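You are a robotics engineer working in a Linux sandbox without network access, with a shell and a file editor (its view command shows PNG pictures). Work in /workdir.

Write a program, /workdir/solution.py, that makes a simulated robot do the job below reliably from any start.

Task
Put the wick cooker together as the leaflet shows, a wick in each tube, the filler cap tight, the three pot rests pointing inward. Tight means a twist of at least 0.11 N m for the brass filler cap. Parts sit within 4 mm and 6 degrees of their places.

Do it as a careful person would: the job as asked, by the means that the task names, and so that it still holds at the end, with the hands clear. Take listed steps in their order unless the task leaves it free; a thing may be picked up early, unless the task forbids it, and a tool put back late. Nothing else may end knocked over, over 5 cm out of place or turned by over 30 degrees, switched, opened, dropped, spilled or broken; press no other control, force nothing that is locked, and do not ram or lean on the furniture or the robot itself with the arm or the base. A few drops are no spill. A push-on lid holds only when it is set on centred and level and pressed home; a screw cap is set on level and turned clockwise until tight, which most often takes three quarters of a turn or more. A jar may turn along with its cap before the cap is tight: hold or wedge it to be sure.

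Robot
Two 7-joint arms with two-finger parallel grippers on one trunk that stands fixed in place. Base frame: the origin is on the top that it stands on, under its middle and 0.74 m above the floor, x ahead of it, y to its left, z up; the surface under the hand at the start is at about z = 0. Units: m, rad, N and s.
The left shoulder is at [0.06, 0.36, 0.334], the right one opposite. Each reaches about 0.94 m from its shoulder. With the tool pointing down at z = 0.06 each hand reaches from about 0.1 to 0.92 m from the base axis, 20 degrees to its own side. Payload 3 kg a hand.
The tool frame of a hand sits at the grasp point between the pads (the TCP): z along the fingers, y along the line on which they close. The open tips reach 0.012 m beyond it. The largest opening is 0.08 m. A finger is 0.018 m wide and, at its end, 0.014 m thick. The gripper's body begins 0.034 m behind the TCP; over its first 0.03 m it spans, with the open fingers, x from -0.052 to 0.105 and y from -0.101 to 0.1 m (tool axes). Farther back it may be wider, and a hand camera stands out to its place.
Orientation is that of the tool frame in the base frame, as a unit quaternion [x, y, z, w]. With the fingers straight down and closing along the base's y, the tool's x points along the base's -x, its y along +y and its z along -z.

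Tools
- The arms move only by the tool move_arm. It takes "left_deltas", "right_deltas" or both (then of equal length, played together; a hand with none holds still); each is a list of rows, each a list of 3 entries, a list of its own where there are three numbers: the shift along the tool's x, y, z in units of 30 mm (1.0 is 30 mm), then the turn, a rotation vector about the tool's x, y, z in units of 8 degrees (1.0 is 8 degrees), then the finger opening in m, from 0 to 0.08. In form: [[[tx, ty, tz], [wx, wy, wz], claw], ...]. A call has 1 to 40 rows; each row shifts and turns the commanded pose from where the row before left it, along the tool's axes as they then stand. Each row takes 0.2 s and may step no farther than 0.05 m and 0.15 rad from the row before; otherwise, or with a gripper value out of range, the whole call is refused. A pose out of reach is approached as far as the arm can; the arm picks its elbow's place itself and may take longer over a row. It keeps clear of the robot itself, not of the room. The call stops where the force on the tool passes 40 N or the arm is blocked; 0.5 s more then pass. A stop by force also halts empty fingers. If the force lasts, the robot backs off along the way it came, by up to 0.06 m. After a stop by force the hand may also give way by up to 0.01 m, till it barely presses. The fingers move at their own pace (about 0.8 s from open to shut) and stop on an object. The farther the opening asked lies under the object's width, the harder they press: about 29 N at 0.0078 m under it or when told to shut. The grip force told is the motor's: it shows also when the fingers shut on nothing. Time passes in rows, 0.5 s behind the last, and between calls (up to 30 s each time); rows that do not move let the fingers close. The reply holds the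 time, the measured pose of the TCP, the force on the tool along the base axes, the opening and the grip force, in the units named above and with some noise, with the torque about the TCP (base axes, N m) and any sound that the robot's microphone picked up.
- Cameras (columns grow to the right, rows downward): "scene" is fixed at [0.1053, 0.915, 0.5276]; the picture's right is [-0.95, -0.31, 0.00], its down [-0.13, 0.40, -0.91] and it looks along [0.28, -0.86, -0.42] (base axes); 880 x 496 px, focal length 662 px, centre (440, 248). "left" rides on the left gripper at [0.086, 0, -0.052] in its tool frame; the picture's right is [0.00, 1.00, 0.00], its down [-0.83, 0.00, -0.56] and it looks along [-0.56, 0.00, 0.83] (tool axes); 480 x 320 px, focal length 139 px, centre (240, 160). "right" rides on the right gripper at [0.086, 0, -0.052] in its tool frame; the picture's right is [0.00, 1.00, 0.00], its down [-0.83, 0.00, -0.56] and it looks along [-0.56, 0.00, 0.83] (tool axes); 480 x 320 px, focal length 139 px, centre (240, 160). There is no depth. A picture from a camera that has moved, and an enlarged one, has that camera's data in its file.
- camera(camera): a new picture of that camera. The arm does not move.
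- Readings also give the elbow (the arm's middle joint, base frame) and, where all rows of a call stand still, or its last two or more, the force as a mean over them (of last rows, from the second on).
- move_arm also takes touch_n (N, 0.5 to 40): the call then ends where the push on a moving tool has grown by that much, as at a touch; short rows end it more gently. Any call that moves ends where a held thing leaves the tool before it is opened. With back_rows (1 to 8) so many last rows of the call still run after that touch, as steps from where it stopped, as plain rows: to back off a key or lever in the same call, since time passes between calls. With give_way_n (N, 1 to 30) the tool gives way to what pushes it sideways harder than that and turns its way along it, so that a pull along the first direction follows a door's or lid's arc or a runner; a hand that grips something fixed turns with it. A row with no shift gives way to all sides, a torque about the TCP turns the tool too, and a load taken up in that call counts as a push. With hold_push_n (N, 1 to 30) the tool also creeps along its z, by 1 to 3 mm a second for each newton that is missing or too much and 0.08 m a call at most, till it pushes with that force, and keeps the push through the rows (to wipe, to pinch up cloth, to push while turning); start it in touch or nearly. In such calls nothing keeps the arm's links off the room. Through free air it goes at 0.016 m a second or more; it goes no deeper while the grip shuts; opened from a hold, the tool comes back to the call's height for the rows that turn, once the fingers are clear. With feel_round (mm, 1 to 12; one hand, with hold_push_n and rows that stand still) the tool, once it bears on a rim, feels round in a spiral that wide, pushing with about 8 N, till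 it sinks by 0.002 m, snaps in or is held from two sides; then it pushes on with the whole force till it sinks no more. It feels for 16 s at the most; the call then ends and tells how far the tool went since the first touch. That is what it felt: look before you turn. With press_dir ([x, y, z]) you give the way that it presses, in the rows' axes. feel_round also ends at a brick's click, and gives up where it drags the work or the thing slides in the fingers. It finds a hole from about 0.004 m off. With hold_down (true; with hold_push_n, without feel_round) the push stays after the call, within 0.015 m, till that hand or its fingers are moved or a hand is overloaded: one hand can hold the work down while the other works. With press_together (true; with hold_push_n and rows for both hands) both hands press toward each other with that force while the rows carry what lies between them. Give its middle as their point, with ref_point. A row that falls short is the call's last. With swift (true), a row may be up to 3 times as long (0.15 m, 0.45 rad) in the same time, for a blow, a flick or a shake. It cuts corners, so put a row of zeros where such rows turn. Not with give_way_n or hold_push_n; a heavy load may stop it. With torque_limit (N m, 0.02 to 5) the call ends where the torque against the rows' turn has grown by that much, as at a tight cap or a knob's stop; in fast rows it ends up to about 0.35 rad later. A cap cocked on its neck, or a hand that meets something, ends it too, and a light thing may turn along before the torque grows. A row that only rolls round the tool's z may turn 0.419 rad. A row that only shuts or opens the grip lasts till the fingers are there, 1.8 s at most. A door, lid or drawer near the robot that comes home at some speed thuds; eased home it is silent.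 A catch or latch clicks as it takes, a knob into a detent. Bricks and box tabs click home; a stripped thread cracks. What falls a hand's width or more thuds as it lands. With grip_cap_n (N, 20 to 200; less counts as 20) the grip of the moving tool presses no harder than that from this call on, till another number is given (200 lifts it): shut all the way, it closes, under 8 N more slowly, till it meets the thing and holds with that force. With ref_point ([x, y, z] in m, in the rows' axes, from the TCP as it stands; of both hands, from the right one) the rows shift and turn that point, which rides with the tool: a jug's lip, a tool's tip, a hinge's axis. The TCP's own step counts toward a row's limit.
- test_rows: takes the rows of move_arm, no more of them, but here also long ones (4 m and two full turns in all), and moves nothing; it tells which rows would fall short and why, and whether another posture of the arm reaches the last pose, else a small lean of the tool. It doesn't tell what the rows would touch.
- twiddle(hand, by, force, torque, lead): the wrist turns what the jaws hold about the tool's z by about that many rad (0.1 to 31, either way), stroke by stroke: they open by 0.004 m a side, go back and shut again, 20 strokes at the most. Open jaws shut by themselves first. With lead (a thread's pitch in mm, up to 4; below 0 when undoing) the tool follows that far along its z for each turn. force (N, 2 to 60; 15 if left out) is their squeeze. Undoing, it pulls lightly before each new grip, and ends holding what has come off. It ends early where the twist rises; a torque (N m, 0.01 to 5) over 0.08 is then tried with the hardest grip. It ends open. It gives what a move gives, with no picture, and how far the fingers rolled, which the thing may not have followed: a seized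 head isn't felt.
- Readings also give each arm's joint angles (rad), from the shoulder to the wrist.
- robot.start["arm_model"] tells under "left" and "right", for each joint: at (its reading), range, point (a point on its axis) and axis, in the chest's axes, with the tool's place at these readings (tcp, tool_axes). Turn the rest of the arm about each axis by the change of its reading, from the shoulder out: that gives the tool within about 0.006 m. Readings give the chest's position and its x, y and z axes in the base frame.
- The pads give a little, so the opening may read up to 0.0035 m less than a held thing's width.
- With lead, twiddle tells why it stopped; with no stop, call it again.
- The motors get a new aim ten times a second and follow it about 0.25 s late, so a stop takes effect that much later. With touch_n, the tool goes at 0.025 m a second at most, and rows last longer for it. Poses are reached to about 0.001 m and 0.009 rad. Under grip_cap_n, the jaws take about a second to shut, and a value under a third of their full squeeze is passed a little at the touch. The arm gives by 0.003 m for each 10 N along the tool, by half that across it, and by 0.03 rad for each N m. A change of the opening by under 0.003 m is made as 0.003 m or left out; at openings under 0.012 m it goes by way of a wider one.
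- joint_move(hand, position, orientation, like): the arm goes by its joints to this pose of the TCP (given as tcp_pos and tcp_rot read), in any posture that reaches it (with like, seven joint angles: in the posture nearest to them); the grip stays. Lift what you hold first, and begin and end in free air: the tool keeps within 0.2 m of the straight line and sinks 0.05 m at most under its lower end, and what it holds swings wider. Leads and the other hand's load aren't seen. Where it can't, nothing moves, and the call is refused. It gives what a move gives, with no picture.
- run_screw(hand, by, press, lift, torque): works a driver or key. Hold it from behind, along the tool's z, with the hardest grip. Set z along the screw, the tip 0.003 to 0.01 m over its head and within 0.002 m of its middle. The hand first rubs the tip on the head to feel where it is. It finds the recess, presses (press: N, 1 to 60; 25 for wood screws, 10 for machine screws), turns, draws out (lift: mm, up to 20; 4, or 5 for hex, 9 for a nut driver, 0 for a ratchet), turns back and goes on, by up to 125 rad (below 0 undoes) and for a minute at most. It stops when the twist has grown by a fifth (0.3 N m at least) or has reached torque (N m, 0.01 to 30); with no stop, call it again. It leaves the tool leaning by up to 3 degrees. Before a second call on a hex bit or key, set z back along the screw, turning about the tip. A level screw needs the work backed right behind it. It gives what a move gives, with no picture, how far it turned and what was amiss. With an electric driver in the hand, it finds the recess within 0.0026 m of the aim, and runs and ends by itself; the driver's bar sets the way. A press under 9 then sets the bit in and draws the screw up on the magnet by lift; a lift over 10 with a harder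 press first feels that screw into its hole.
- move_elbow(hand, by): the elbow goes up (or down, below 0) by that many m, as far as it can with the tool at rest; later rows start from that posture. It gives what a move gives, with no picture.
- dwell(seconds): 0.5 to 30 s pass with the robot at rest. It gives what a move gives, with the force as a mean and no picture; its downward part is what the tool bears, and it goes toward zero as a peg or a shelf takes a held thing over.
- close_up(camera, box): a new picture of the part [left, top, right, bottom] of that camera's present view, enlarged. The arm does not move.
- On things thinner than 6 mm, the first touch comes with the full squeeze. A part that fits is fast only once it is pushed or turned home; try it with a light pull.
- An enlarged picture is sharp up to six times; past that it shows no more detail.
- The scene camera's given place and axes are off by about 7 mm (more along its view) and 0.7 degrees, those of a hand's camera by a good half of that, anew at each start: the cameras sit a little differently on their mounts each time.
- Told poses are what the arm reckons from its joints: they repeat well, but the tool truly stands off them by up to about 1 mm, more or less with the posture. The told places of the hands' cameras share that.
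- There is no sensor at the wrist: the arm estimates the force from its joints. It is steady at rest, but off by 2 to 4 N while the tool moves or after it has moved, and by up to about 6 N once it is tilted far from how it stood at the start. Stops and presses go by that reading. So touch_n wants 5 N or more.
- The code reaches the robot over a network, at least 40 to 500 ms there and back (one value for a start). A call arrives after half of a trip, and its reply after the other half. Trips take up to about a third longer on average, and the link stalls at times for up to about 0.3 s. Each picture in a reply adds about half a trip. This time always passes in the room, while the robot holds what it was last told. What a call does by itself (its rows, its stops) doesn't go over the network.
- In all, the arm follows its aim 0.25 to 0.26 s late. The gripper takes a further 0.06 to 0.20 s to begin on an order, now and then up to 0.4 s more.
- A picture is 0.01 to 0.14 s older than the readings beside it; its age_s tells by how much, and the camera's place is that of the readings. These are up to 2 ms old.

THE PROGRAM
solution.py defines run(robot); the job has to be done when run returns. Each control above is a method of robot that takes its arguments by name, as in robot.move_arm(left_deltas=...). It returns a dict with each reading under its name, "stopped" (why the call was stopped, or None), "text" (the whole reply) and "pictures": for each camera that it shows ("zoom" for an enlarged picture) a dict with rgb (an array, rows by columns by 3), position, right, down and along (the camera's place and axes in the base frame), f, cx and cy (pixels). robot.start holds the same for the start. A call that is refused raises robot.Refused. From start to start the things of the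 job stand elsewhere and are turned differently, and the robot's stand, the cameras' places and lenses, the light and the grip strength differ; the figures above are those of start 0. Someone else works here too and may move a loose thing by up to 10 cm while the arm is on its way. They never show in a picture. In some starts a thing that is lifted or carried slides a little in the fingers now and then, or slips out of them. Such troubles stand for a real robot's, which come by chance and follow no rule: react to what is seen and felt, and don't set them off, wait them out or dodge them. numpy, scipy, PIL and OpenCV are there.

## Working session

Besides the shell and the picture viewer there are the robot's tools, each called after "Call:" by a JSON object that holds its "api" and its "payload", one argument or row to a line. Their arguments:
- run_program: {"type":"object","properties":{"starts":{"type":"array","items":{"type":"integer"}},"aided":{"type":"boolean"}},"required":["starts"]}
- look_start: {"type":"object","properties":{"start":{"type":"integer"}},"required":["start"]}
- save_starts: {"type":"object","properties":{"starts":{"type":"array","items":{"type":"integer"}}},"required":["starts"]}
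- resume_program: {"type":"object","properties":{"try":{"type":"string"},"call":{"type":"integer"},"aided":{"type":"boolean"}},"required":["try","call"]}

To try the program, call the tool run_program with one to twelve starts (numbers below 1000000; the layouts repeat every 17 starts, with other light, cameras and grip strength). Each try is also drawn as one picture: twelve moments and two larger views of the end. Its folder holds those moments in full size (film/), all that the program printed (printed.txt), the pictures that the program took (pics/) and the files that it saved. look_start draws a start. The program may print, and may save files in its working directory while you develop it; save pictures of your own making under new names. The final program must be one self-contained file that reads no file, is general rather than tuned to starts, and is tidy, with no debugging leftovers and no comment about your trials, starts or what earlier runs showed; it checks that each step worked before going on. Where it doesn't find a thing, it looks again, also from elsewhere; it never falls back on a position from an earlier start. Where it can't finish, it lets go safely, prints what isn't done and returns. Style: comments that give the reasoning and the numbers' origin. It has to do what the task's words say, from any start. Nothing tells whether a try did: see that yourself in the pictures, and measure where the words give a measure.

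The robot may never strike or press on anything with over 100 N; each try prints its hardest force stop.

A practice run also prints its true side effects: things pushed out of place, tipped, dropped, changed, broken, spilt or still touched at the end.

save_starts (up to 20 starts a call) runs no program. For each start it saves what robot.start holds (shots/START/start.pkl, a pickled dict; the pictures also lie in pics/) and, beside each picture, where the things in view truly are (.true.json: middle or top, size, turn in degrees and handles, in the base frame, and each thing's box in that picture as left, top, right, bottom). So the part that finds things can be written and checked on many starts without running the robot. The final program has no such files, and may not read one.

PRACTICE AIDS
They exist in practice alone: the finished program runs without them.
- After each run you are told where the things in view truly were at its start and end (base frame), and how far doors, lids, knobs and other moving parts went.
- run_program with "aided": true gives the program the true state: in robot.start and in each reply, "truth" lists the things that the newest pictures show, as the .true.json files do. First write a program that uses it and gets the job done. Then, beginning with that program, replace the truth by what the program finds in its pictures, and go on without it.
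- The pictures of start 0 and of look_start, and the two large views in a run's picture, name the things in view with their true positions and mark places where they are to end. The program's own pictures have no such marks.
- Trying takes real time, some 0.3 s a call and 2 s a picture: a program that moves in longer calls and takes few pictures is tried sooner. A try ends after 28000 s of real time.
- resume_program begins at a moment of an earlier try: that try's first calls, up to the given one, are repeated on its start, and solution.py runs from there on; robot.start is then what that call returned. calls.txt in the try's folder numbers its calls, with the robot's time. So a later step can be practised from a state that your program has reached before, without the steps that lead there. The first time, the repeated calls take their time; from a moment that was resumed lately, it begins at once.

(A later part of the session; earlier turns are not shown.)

```bash
cd /workdir && cat src/g_job.py
```

```text
# ----------------------------------------------------------------------------------------------
# The job
# ----------------------------------------------------------------------------------------------
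Handling = namedtuple('Handling', 'name depth wall width opening release entry drop')
# depth: how far the fingertips reach down over the part. wall: the radius at which a part too wide
# for the jaws is pinched by its wall. width: what the jaws then read. opening, release: the jaws before
# and after. entry: the height over its seat at which the part first meets something. drop: the height
# at which it is let go, which keeps the fingertips above a wick's tube or, for the shield, the wide sleeve.
# A wick's tip belongs well above or below the pads' upper edge: caught at that edge, it can snap out hard.
HANDLING = {
    'cap': Handling('filler cap', .011, 0, .0259, .042, .04, .009, 0),
    'wick': Handling('wick', .026, 0, .0089, .024, .018, .043, .006),
    'narrow': Handling('narrow sleeve', .021, 0, .0573, .076, .066, .066, .001),
    'wide': Handling('wide sleeve', .016, .0484, .003, .02, .008, .085, .001),
    'shield': Handling('wind shield', .0105, .0652, .003, .02, .008, .095, .014),
    'spreader': Handling('flame spreader', .012, 0, .0138, .03, .026, .008, .001),
    'rest': Handling('pot rest', .02, 0, .0052, .025, .016, .03, .001),
}
SLEEVES = ('narrow', 'wide', 'shield')
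CAP_LOOSE, CAP_TIGHT = .061, .058  # the height of the cap's foot over the tank's
CAP_TORQUE = .2  # N m: well over the .11 that is asked for, and short of the .3 that turns the tank
CAP_JAWS = .034  # opened wider, the fingers would graze the tubes as they go round the cap
PROBES = np.array([[0, 0, -.15], [.08, 0, 0]])  # points of the tool by which two poses are compared
SLIDE = .02  # the farthest that a part can slide down in the fingers and still be held
SHOVE_STEP = .008  # less than a holder is wide, so that a foreseen shove cannot skip one
HOLDER = np.vstack([circle(.01, 12) + z * UP for z in (.004, .015, .026)])  # the tube that a wick or rest comes in
SEEN = .5  # the least share of an outline that counts as seeing the thing


class Step:
    """A step of the leaflet: a kind of part and its seat in the tank's frame."""

    def __init__(self, kind, seat):
        self.kind, self.seat, self.how = kind, seat, HANDLING[kind]
        self.chances = 0  # how many more attempts the present grip on a part gets
        self.part, self.done = None, False  # the part that has been set there; whether it was seen to be right


def leaflet_steps():
    return ([Step('cap', Pose(NECK + CAP_LOOSE * UP))]
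            + [Step('wick', Pose(tube + PLATE_TOP * UP)) for tube in TUBES]
            + [Step('narrow', Pose(PLATE_TOP * UP)), Step('wide', Pose(PLATE_TOP * UP)),
               Step('shield', Pose(TANK_TOP * UP)),
               Step('spreader', Pose((PLATE_TOP + .0845 - .008) * UP))]  # its spigot dips 8 mm into the narrow sleeve
            + [Step('rest', socket.shifted(TANK_TOP * UP)) for socket in SOCKETS])


def opening_for(part, tool):
    """How far the jaws open to go round a part; a lying one may be askew to the 18 mm wide pads."""
    if not part.lies():
        return HANDLING[part.kind].opening
    sine = abs(tool.R[:, 1] @ part.pose.R[:, 2])
    return (part.shape.girth + .018 * sine) / np.sqrt(1 - sine**2) + .009


def spins(kind, fine=False):
    """The turns about its axis that make no difference to a part."""
    degrees = 360 if kind == 'rest' else 3 if fine else 15
    return [Pose(R=turn(UP * angle)) for angle in np.radians(np.arange(0, 360, degrees))]


def grips(kind, fine=False):
    """Ways to hold a standing part: the tool's lean and its pose in the part's frame. Fine ones suit tight spots."""
    how = HANDLING[kind]
    depth = np.clip(how.depth - .005, .007, .015) if fine else how.depth
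    leans = np.radians(sorted(np.arange(-48, 49, 8 if fine else 12), key=abs))
    for lean, yaw in product(leans, (0, np.pi) if how.wall or kind == 'rest' else (0,)):
        # The middle of the pads, such that a fingertip's lowest corner is at the wanted depth.
        R = tool_rotation(yaw, lean)
        pads = (SHAPES[kind].height - depth + .007 * np.cos(lean) + .009 * abs(np.sin(lean))) * UP + [0, how.wall, 0]
        yield lean, Pose(pads - .005 * R[:, 2], R)


def reaching_down(pads, R, lowest):
    """The tool's pose with the pads at this point, or as near to it as the fingertips may go down."""
    tool = Pose(pads - .004 * R[:, 2], R)
    return tool.shifted(max(lowest - tool(corners(FINGER))[:, 2].min(), 0) * UP)


def across(part, lean, skew, ground):
    """Tool poses across a lying part, which leave 36 mm at the end that the fingers lean to for the other hand."""
    depths = np.linspace(.036, part.shape.height - .011, 7)
    for end, depth in product((1,) if part.kind == 'rest' else (1, -1), depths):
        axis = end * part.pose.R[:, 2]
        R = tool_rotation(np.arctan2(axis[1], axis[0]) + skew, np.arcsin(axis[2]) + lean)
        pads = part.middle() + (part.shape.height / 2 - depth) * axis * (-1 if lean < 0 else 1)
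        yield reaching_down(pads, R, ground(pads) + .0005)


def tilted(tilts):
    """The tool's axes for all headings. Tilts swing the palm off a tall thing."""
    return [tool_rotation(yaw) @ turn(tilt) for tilt in tilts for yaw in np.radians(np.arange(0, 360, 15))]


def pushes(part, ground):
    """Ways to push a round part from behind: tool poses to begin at, and each stroke with where it leaves the part."""
    middle, half, axis = part.middle(), part.shape.height / 2, part.pose.R[:, 2]
    ahead, aside = unit(axis * [1, 1, 0]), unit(np.cross(UP, axis))
    for sign, (way, offset) in product((1, -1), ((ahead, 0), (aside, 0), (aside, .7), (aside, -.7))):
        point, way, tools = middle + offset * half * axis, sign * way, []
        for R in tilted([(0, 0, 0), (0, .35, 0), (0, -.35, 0), (.3, 0, 0), (-.3, 0, 0)]):
            tools.append(reaching_down(point, R, ground(point) + .0015))
            while box_gap(FINGER, tools[-1].inverse()(part.skin())) < .004:
                tools[-1] = tools[-1].shifted(-.002 * way)
        # A rod's friction resists a turn as if it acted at about half of its half length.
        moment = np.cross(offset * half * ahead, way)
        spin = moment / (.55 * half)**2
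        share = 1 / (1 + spin @ moment)
        yield tools, [[((length + .004) * way, Pose(middle + share * length * way, turn(share * length * spin))
                        @ Pose(-middle) @ part.pose)
                       for length in SHOVE_STEP * np.arange(1, 11) if abs(share * length * spin[2]) < 1]]


def drags(part):
    """The same for a flat part. Under a light press it clings to the rubber fingertips and follows them any way."""
    points = part.pose(np.linspace(.01, part.shape.height - .01, 4)[:, None] * UP) + part.shape.flat * UP
    tools = []
    for point, R in product(points, tilted([(0, lean, 0) for lean in (0, .35, -.35, .7, -.7)])):
        tips = corners(FINGER) @ R.T
        tools.append(Pose(point - tips[tips[:, 2] < tips[:, 2].min() + .001].mean(0), R))
    ways = heading(np.arctan2(part.pose.R[1, 2], part.pose.R[0, 2]) + np.radians(np.arange(0, 360, 15)))
    yield tools, [[(length * way, part.pose.shifted(length * way)) for length in SHOVE_STEP * np.arange(1, 21)]
                  for way in ways]


def meeting_poses(taker, towards, y):
    """Poses for a hand that holds a part out to the other one, whose tool frame it has at `taker`.

    Together the hands form a V that points down, or ahead and down.
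    """
    def axes(middle, side):
        return np.c_[middle, side, np.cross(middle, side)]

    own = axes(unit(UP + taker.R[:, 2]), unit(UP - taker.R[:, 2]))
    return [Pose([x, y, .26], turn([0, -pitch, 0]) @ turn([roll, 0, 0]) @ axes(-UP, [0, towards, 0]) @ own.T)
            for x, pitch, roll in product((.42, .46, .5), (0, .3, .6), (0, .25, -.25))]


def centred(part, tool, width):
    """The part's pose in the tool's frame, once the pads have moved it to their middle and set it square."""
    hold, grip = tool.inverse() @ part.pose, part.pose.inverse() @ tool
    side = unit(grip.R[:, 1] * ([1, 1, 0] if part.kind != 'rest' else [1, 0, 0] if width > .008 else [0, 1, 0]))
    anchor = grip.p - side * (grip.p @ side - np.copysign(HANDLING[part.kind].wall, grip.p @ side))
    sine = np.cross(hold.R @ side, [0, 1, 0])
    R = turn(unit(sine) * np.arcsin(np.linalg.norm(sine))) @ hold.R
    return Pose(hold(anchor) * [1, 0, 1] - R @ anchor, R)


def way_out(part):
    """From a grip on the part to where the open fingers are clear of it."""
    return (part.shape.flat + .025) * UP if part.lies() else (HANDLING[part.kind].depth + .015) * part.pose.R[:, 2]


def framing(part, margin=.012):
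    return around(part.pose, part.shape.radius + margin, -margin / 2, part.shape.height + margin / 2)


def retry(times, action, *arguments):
    for attempt in range(times):
        try:
            return action(*arguments)
        except Trouble as trouble:
            if attempt == times - 1:
                raise
            print('Trying again: %s.' % trouble)


class Job:
    def __init__(self, robot):
        self.arms = [Arm(robot, side) for side in ('right', 'left')]
        self.bench = Bench(self.arms)
        self.steps = leaflet_steps()
        self.failures = []  # an arm's side and a tool pose that it did not get to
        self.dead_ends = []  # where parts were believed to be, but could not be taken
        self.dice = np.random.default_rng(0)

    # Getting to know the place ----------------------------------------------------------------
    def get_ready(self):
        for arm in self.arms:
            arm.go(arm.aim.shifted(max(.34 - arm.aim.p[2], 0) * UP))
        self.find_board()
        for arm in self.arms:
            retry(4, self.calibrate, arm)
        retry(3, self.find_tank)
        for patch in self.patches():
            if any(self.missing(kind) for kind in HANDLING):
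                self.scan(patch)
        if not self.missing('rest'):
            self.bench.floor = TALLEST_LOOSE

    def find_board(self):
        bench, views = self.bench, []
        for x, lean in ((.42, -.4), (.5, -.6), (.36, -.1), (.46, -.2)):
            for arm in self.arms:
                with suppress(Trouble):
                    bench.travel(arm, Pose([x, .75 * arm.pivots[0][1], .34], tool_rotation(0, lean)))
                    view = arm.picture()
                    arm.cast = colour_cast(view)
                    views.append(view)
            if len({view.arm for view in views}) == 2:
                chart = Chart(views, [.35, 0], [.4, .8], .004)
                board, tank = next(guesses('board', chart, 1), None), next(guesses('tank', chart, 1), None)
                if board and tank:
                    bench.board, bench.tank = Fit(board, views, [.01, .01, 0, 0, 0, .03]).search(.01).pose(), tank
                    return
        raise Trouble('the board with the tank was not found')

    def calibrate(self, arm):
        """A camera sits up to a centimetre off its told place; the tank's tubes serve to measure that."""
        tank = self.bench.tank
        views = self.bench.look(arm, framing(tank, .03), .22)
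        mouths = sight_tubes(views[0], tank.pose.p) if views else []
        if len(mouths) < 6:
            self.guess_tank(arm)
            raise Trouble('the tubes could not be made out')
        tank.pose = Pose(np.r_[mouths.mean(0)[:2], BOARD_TOP])
        views = self.bench.look(arm, around(tank.pose, .072, TUBE_TOP, TUBE_TOP), .15, 5)
        arm.mount, tank.pose = solve_mount(views, tank.pose.p)

    def guess_tank(self, arm):
        tank = self.bench.tank
        views = self.bench.look(arm, framing(tank, .11), .3, 2)
        guess = next(guesses('tank', Chart(views, tank.pose.p, .25), 1), None) if views else None
        if not guess:
            raise Trouble('the tank was not found')
        self.bench.move_tank(Pose(guess.pose.p, tank.pose.R))

    def find_tank(self):
        """Find the tank and the way it is turned afresh, with a free hand."""
        bench = self.bench
        arm = min(self.arms, key=lambda arm: (bool(arm.load), np.linalg.norm(arm.tool.p - bench.tank.pose.p)))
        views = bench.look(arm, framing(bench.tank), .22, 3)
        guess = next(guesses('tank', Chart(views, bench.tank.pose.p, .14), 1), None) if views else None
        fit = guess and turn_tank(guess, views, bench.mounted())
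        if not fit or fit.support < SEEN:
            self.guess_tank(arm)
            raise Trouble('the tank could not be made out')
        bench.move_tank(fit.pose())

    def see_tank(self, views):
        """Measure the tank in new views: it stands loose, and any touch may have shifted it."""
        bench = self.bench
        fit = Fit(bench.tank, views, [.002, .002, .0002, 0, 0, .01], others=bench.things()).search(.002)
        if fit.support < SEEN:
            retry(3, self.find_tank)
            raise Trouble('the tank was not where it had been')
        bench.move_tank(fit.pose())

    def missing(self, kind):
        return sum(step.kind == kind for step in self.steps) - sum(part.kind == kind for part in self.bench.things())

    def patches(self):
        """Places to look at: the board's halves first, then its parts and surroundings more closely."""
        spots = [(-.03, -.24), (-.03, .25), (.03, -.22), (0, .2), (0, .42), (0, -.42), (0, 0)]
        return [self.bench.board([x, y, 0]) for x, y in spots + [(-.2, y) for y in (-.2, .2, 0, -.42, .42)]]

    def scan(self, middle, radius=.22, fallen=None, subject=None):
        """Look over a patch of the bench for whatever is missing; of the kind `fallen` also in odd places."""
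        bench = self.bench
        arm = max(self.arms, key=lambda arm: (not arm.load, len(bench.viewpoints(arm, middle, .33)[0])))
        views = bench.look(arm, around(Pose(middle), radius, 0, .06), .33, 3, subject)
        if len(views) < 2:
            return
        chart = Chart(views, middle, radius + .08)
        for kind in filter(self.missing, HANDLING):
            for guess in guesses(kind, chart, 12):
                taken = any(np.linalg.norm((guess.pose.p - thing.pose.p)[:2]) < (.1 if thing is bench.tank else .02)
                            for thing in bench.things())
                if self.missing(kind) and not taken and not self.suspect(guess):
                    fit = locate(guess, views, bench.things(), bench.ground)
                    if fit.support > (.65 if kind == 'rest' else SEEN):  # a rest's leg matches any upright edge
                        bench.parts.append(Part(kind, fit.pose()))
                        if kind in ('wick', 'rest'):  # their holders stay behind
                            bench.holders = np.r_[bench.holders, HOLDER + fit.pose().p]
        if fallen and self.missing(fallen):
            self.find_fallen(fallen, chart)

    def find_fallen(self, kind, chart):
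< truncated lines 279-554 >
...def plan_meeting(self, giver, taker, step):
        """The giver's pose and the taker's grip that leave both arms the most room."""
        y = self.bench.tank.pose.p[1]
        y += np.copysign(.18, giver.tool.p[1] - y)  # beside the tank, so that nothing could fall into it
        options = []
        for lean, grip in grips(step.kind, fine=step.kind == 'wick'):  # a wick is too short for two deep grips
            grip = max((spin @ grip for spin in spins(step.kind)), key=lambda grip: (giver.hold @ grip).R[2, 0])
            held = giver.hold @ grip
            # The taker's camera points away from the giver, and the hands are at least 80 degrees apart.
            if held.R[2, 0] > -.5 and held.R[2, 2] < .17 and self.at_seat(taker, step, grip)[0]:
                poses = meeting_poses(held, np.sign(taker.pivots[0][1]), y)
                room = np.minimum(giver.postures(poses)[1], taker.postures([pose @ held for pose in poses])[1])
                if room.max() > 0:
                    options.append((min(room.max(), .3) - .3 * abs(lean), poses[room.argmax()], grip))
        if not options:
            raise Trouble('the other hand could not take the %s over' % step.how.name)
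        return max(options, key=lambda option: option[0])[1:]

    def hand_over(self, giver, step):
        """Let the other hand take a fallen part by its top, as if it stood."""
        bench, part, how, taker = self.bench, giver.load, step.how, self.bench.other(giver)
        bench.take_turn(giver)
        part.pose = giver.tool @ giver.hold
        fit = Fit(part, [giver.picture(framing(part, .02))], [.003, .0005, .002, .05, .15, .03], giver.tool).search()
        if fit.support < SEEN:
            raise Trouble('the %s cannot be made out in the fingers' % how.name)
        giver.hold = giver.tool.inverse() @ fit.pose()
        meeting, grip = self.plan_meeting(giver, taker, step)
        taker.set_jaw(how.opening)
        bench.travel(giver, meeting)
        part.pose = giver.tool @ giver.hold
        out = .05 * part.pose.R[:, 2]
        bench.travel(taker, (part.pose @ grip).shifted(out))
        try:
            views = [giver.picture(framing(part, .025)), taker.picture(framing(part, .025))]
            fit = Fit(part, views, [.003, .002, .003, .03, .3, .03], giver.tool @ Pose([0, 0, .008]))
            for angle in sorted(np.arange(-.8, .81, .05), key=abs):  # it may have swung about the line between the pads
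                fit.descend(np.r_[0, 0, 0, 0, angle, 0], .004)
            part.pose = fit.pose()
            giver.hold = giver.tool.inverse() @ part.pose
            if abs(fit.change[4]) > .2:
                raise Trouble('the %s has swung in the fingers' % how.name)
            taker.go((part.pose @ grip).shifted(out))
            if taker.probe(part.pose @ grip) > .003 or abs(taker.set_jaw(0) - how.width) > .0016:
                raise Trouble('the other hand did not get hold of the %s' % how.name)
        except Trouble:
            taker.set_jaw(how.opening)
            taker.go(taker.aim.shifted(out))
            raise
        giver.load = None
        taker.take(part, centred(part, taker.tool, taker.width), None)
        step.chances = 2
        giver.set_jaw(giver.grip + .016)
        giver.go(giver.aim.shifted(-.08 * giver.aim.R[:, 2]))
        return taker

    def measure_load(self, arm):
        """See how the part now sits in the fingers. It can slide down or swing there, but it hardly moves sideways."""
        others = [thing for thing in self.bench.things() if thing is not arm.load]
        part, jaws = Part(arm.load.kind, arm.tool @ arm.hold), arm.tool.R[:, 1]
        level = unit(np.cross(jaws, UP))
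        frame = Pose(arm.tool.p, np.c_[level, jaws, np.cross(level, jaws)])
        slack = np.array([.0003, .0003, .003, .015, .06, .02])
        if part.kind == 'rest':
            views = [arm.picture(np.array([end - 1.3 * way, end + 1.3 * way]))
                     for end, way in rest_ends(part, arm.tool(arm.eye.p))]
            part.pose = rest_by_ends(part, views, slack, frame)
            slack *= [0, 1, 0, 1, 0, 1]
        else:
            views = [arm.picture(framing(part, .008))]
            if part.kind == 'wick':  # its far end tells most about its swing
                views.append(arm.picture(around(part.pose, .02, -.02, .02)))
        fit = Fit(part, views, slack, frame, others).search(.003)
        if fit.support < SEEN:
            raise Trouble('the %s cannot be made out in the fingers' % HANDLING[part.kind].name)
        arm.hold = arm.tool.inverse() @ fit.pose()

    def line_up(self, arm, step, seat):
        """Bring the load to this pose in the tank's frame, with both measured by the same camera."""
        tank = self.bench.tank
        for _ in range(3):
            self.measure_load(arm)
            views = [arm.picture(framing(tank, .004))]
            if step.kind in ('cap', 'wick', 'rest'):
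                views.append(arm.picture(around(tank.pose @ step.seat, .03, 0, step.how.entry)))
            self.see_tank(views)
            goal = tank.pose @ seat @ arm.hold.inverse()
            mend = arm.aim.inverse() @ goal
            arm.go(goal, .005)
            if np.linalg.norm(mend.p) < .003 and np.linalg.norm(rotvec_of(mend.R)) < .03:
                return

    def beside_socket(self, arm, step, short):
        """A rest stands as high beside its socket as in it, but there its leg shows down to the foot."""
        pose, inside = (arm.tool @ arm.hold).shifted(-short * UP), step.how.entry - step.how.drop
        view = arm.picture(around(pose, .02, -.01, .06))
        facing = np.clip(pose.inverse()(view.camera().p), [-.006, -.0025, 0], [.006, .0025, 0])
        end = strip_end(view, pose(facing + (inside + .02) * UP), pose(facing - .015 * UP))
        return end is not None and pose.inverse()(end)[2] < inside / 3

    def insert(self, arm, step, seat):
        """From high over the seat, lower the load till it may be let go."""
        how, high, low = step.how, self.clear_height(step), step.how.entry + SLIDE

        def level(height):
            goal = self.bench.tank.pose @ seat.shifted(height * UP) @ arm.hold.inverse()
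            return arm.aim.shifted((goal.p - arm.aim.p) * UP)

        self.line_up(arm, step, seat.shifted(high * UP))
        if high > low + .03 and arm.probe(level(low)) < .003:
            self.line_up(arm, step, seat.shifted(low * UP))
        short = arm.probe(level(how.drop))
        # A wick or a rest that stops this near to the bottom of its hole has only slid in the fingers.
        play = SLIDE if step.kind in ('wick', 'rest') else .003
        if play < short < how.entry + play and step.kind not in SLEEVES:  # on the hole's rim
            arm.feel_round()
            short = arm.probe(level(how.drop))
        if short > play or step.kind == 'rest' and self.beside_socket(arm, step, short):
            # To the camera a long slide looks like a swing, but the height at which the rim was met tells it.
            early = np.clip(short + how.drop - how.entry, 0, play + .005)
            arm.hold = arm.tool.inverse() @ (arm.tool @ arm.hold).shifted(-early * UP)
            arm.go(level(high), .008)
            raise Trouble('the %s did not go into its seat' % how.name)

    def place(self, arm, step):
        bench, part, how = self.bench, arm.load, step.how
        bench.take_turn(arm)
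        pose, _ = self.at_seat(arm, step, arm.hold.inverse())
        if not pose:
            raise Trouble('the seat of the %s cannot be reached with this grip' % how.name)
        seat = Pose(step.seat.p, (bench.tank.pose.inverse() @ pose @ arm.hold).R)
        bench.travel(arm, pose.shifted((self.clear_height(step) - how.drop) * UP))
        with suppress(Slip):  # what slips out right over its seat may well drop into it
            self.insert(arm, step, seat)
        arm.load, step.part = None, part
        arm.set_jaw(how.release)
        part.seat, part.pose, part.lost = seat, bench.tank.pose @ seat, False
        arm.go(arm.aim.shifted((how.depth + .025) * UP), .008)

    def open_ground(self, arm):
        """A tool pose that lowers the load onto the board, as far as can be from all else."""
        bench = self.bench
        spots = bench.board([[x, y, BOARD_TOP] for x, y in product((-.08, -.04, 0, .04), np.arange(-.3, .31, .03))])
        room = KDTree(bench.obstacles(arm.load)[:, :2]).query(spots[:, :2])[0]
        reach, opening = max(arm.hold(arm.load.shape.skin)[:, 2].max(), .013), HANDLING[arm.load.kind].release
        for spot in spots[np.argsort(-room)[:20]]:
            poses = [Pose(spot + reach * UP, tool_rotation(yaw)) for yaw in np.radians(np.arange(0, 360, 15))]
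            pose, _ = self.easiest(arm, arm.load, poses, opening, np.linspace(0, .06 * UP, 3), spot[None])
            if pose:
                return pose
        raise Trouble('there is no room to set the %s down' % HANDLING[arm.load.kind].name)

    def set_down(self, arm):
        """Put the load back where it stood; one that had fallen goes where it is easier to take."""
        part, stood = arm.load, arm.source and not arm.source.lies()
        home = arm.source.pose @ arm.hold.inverse() if stood else self.open_ground(arm)
        self.bench.take_turn(arm)
        self.bench.travel(arm, home.shifted(.05 * UP))
        if arm.probe(home) > .02 and stood:  # on the rim of its holder
            arm.feel_round()
            arm.probe(arm.aim.shifted((home.p - arm.aim.p) * UP))
        arm.load, part.pose, part.lost = None, arm.tool @ arm.hold, True
        arm.set_jaw(HANDLING[part.kind].release)
        arm.go(arm.aim.shifted(.05 * UP), .008)

    def sits_right(self, part, views):
        """The task allows 4 mm and 6 degrees; a little of that is kept for the error of the measurement."""
        fit = Fit(part, views, [.001, .001, .003, .03, .03, .03], others=self.bench.things()).search(.003)
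        off = part.pose.inverse() @ fit.pose()
        middle = part.shape.height / 2 * UP
        shift, lean = np.linalg.norm(off(middle) - middle), np.linalg.norm(swing(off.R[:, 2]))
        return fit.support > SEEN and shift < .0035 and lean < np.radians(5.5)

    def check_seated(self, step, arm):
        """Look from where the hand is, and in doubt from elsewhere. A part that sits wrong counts as loose."""
        bench, part = self.bench, step.part
        if self.sits_right(part, [arm.picture(framing(part))]):
            return
        retry(3, self.find_tank)
        views = bench.look(arm, framing(part, .025), .14 + part.shape.radius, 3, part)
        if not self.sits_right(part, views):
            step.part, step.done, part.seat = None, False, None
            self.confirm(part, views)
            raise Trouble('the %s does not sit in its place' % step.how.name)

    def plan_strokes(self, cap):
        """The arm, the grip on the cap and the widest stroke for which the turning hand clears everything."""
        # The palm sweeps over the tubes, so the cap is taken near its top.
        grips = [Pose((cap.shape.height + .004) * UP, tool_rotation(yaw)) for yaw in -np.radians(np.arange(0, 360, 10))]
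        options = []
        for arm in self.arms:
            joints, room = arm.postures([cap.pose @ grip.shifted((CAP_TIGHT - CAP_LOOSE) * UP) for grip in grips])
            gaps = Clearance(self.bench, arm, CAP_JAWS, cap).gaps(joints).min(1)
            # Near the wrist's limits twiddle takes other ways than the one checked here.
            usable = (room > .1) & (np.abs(joints[:, 6] - arm.limits[6].mean()) < 2)
            # A gap under the hand's own error of 2 mm, as between a finger's back and a tube, is a last resort.
            for (margin, worth), first in product(((.0025, 1), (.001, .15)), range(len(grips))):
                free = np.roll(usable & (gaps > margin), 1 - first)
                # 10 degrees are kept before a stroke, and 30 behind it for twiddle's trial of the torque.
                stroke = min(np.radians(10 * (np.argmin(free) - 5)), 2)
                merit = worth * stroke + min(room[first], .4) - .1 * abs(joints[first, 6] - .3)
                if stroke > 0:
                    options.append((merit, arm, grips[first], stroke))
        if not options:
            raise Trouble('there is no room to turn the filler cap')
        return max(options, key=lambda option: option[0])[1:]

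    def tighten(self, cap):
        """Turn the cap till the torque has been reached twice running, and see that it has sunk home."""
        bench = self.bench
        arm, grip, stroke = self.plan_strokes(cap)
        bench.take_turn(arm)
        arm.set_jaw(CAP_JAWS)
        bench.travel(arm, cap.pose @ grip.shifted(.03 * UP))
        self.see_tank([arm.picture(framing(bench.tank))])
        arm.go(cap.pose @ grip.shifted(.03 * UP))
        if arm.probe(cap.pose @ grip) > .003:
            raise Trouble('the fingers met something on the way to the filler cap')
        turned = proofs = 0
        while proofs < 2 and turned < 20:  # the thread has two turns
            sunk = min(turned / (4 * np.pi), 1) * (CAP_LOOSE - CAP_TIGHT)
            arm.go(cap.pose @ grip.shifted(-sunk * UP))
            rolled, tight = arm.twiddle(stroke, CAP_TORQUE)
            turned, proofs = turned + rolled, proofs + 1 if tight else 0
        arm.go(arm.aim.shifted(.04 * UP), .008)
        cap.seat = Pose(NECK + CAP_TIGHT * UP, cap.seat.R)
        bench.move_tank(bench.tank.pose)
        views = bench.look(arm, framing(cap, .05), .16, 2, cap)
        self.see_tank(views)
        fit = Fit(cap, views, [.0005, .0005, .002, .02, .02, 0], others=bench.things()).search(.003)
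        if proofs < 2 or fit.support < SEEN or fit.change[2] > (CAP_LOOSE - CAP_TIGHT) / 2:
            raise Trouble('the filler cap is not screwed home')

    def mount(self, step):
        """Do a step, from wherever the last attempt left off."""
        if not step.part:
            arm = next((arm for arm in self.arms if arm.load), None) or self.pick(step)
            step.chances -= 1
            if step.chances < 0:
                self.set_down(arm)
                raise Trouble('the %s needs another grip' % step.how.name)
            if arm.source and arm.source.lies():
                arm = self.hand_over(arm, step)
            self.place(arm, step)
            self.check_seated(step, arm)
        if step.kind == 'cap':
            self.tighten(step.part)
        step.done = True


def run(robot):
    job = Job(robot)
    try:
        job.get_ready()
        for step in job.steps:
            retry(15, job.mount, step)
        print('The cooker is put together.')
    except Trouble as trouble:
        left = ', '.join(step.how.name for step in job.steps if not step.done)
        print('Giving up: %s. Not mounted: %s.' % (trouble, left))
    for arm in job.arms:
        with suppress(Trouble):
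            if arm.load:
                retry(2, job.set_down, arm)
            job.bench.park(arm)
```

```bash
cd /workdir && ls runs/066_start54 && ls -la solution.py runs/066_start53/printed.txt; for f in runs/066_start54/*.py; do cmp $f solution.py && echo "same as $f"; done; diff -rq src src_bak12 && echo src_same; python -m py_compile solution.py && echo compiles; grep -nE "open\(|pickle|np\.load|truth|imwrite|\.save\(" solution.py | head; for s in 53 54 55 56 57 58 59 60 61 62 63 64; do echo "== $s: $(cat runs/066_start$s/printed.txt | tr '\n' '|')"; done; grep -n -i "feel" runs/066_start54/calls.txt | cut -c1-300
```

```text
calls.txt
film
film.png
pics
printed.txt
solution.py
-rw-r--r-- 1 agent agent     79 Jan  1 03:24 runs/066_start53/printed.txt
-rw-r--r-- 1 agent agent 110326 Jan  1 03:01 solution.py
same as runs/066_start54/solution.py
src_same
compiles
== 53: Trying again: a part slipped out of the left hand.|The cooker is put together.|
== 54: Trying again: the wick did not go into its seat.|The cooker is put together.|
== 55: The cooker is put together.|
== 56: Trying again: the wide sleeve did not go into its seat.|Trying again: the seat of the wide sleeve cannot be reached with this grip.|Trying again: the wide sleeve needs another grip.|The cooker is put together.|
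== 57: The cooker is put together.|
== 58: Trying again: a part slipped out of the right hand.|The cooker is put together.|
== 59: The cooker is put together.|
== 60: The cooker is put together.|
== 61: The cooker is put together.|
== 62: The cooker is put together.|
== 63: The cooker is put together.|
== 64: The cooker is put together.|
```

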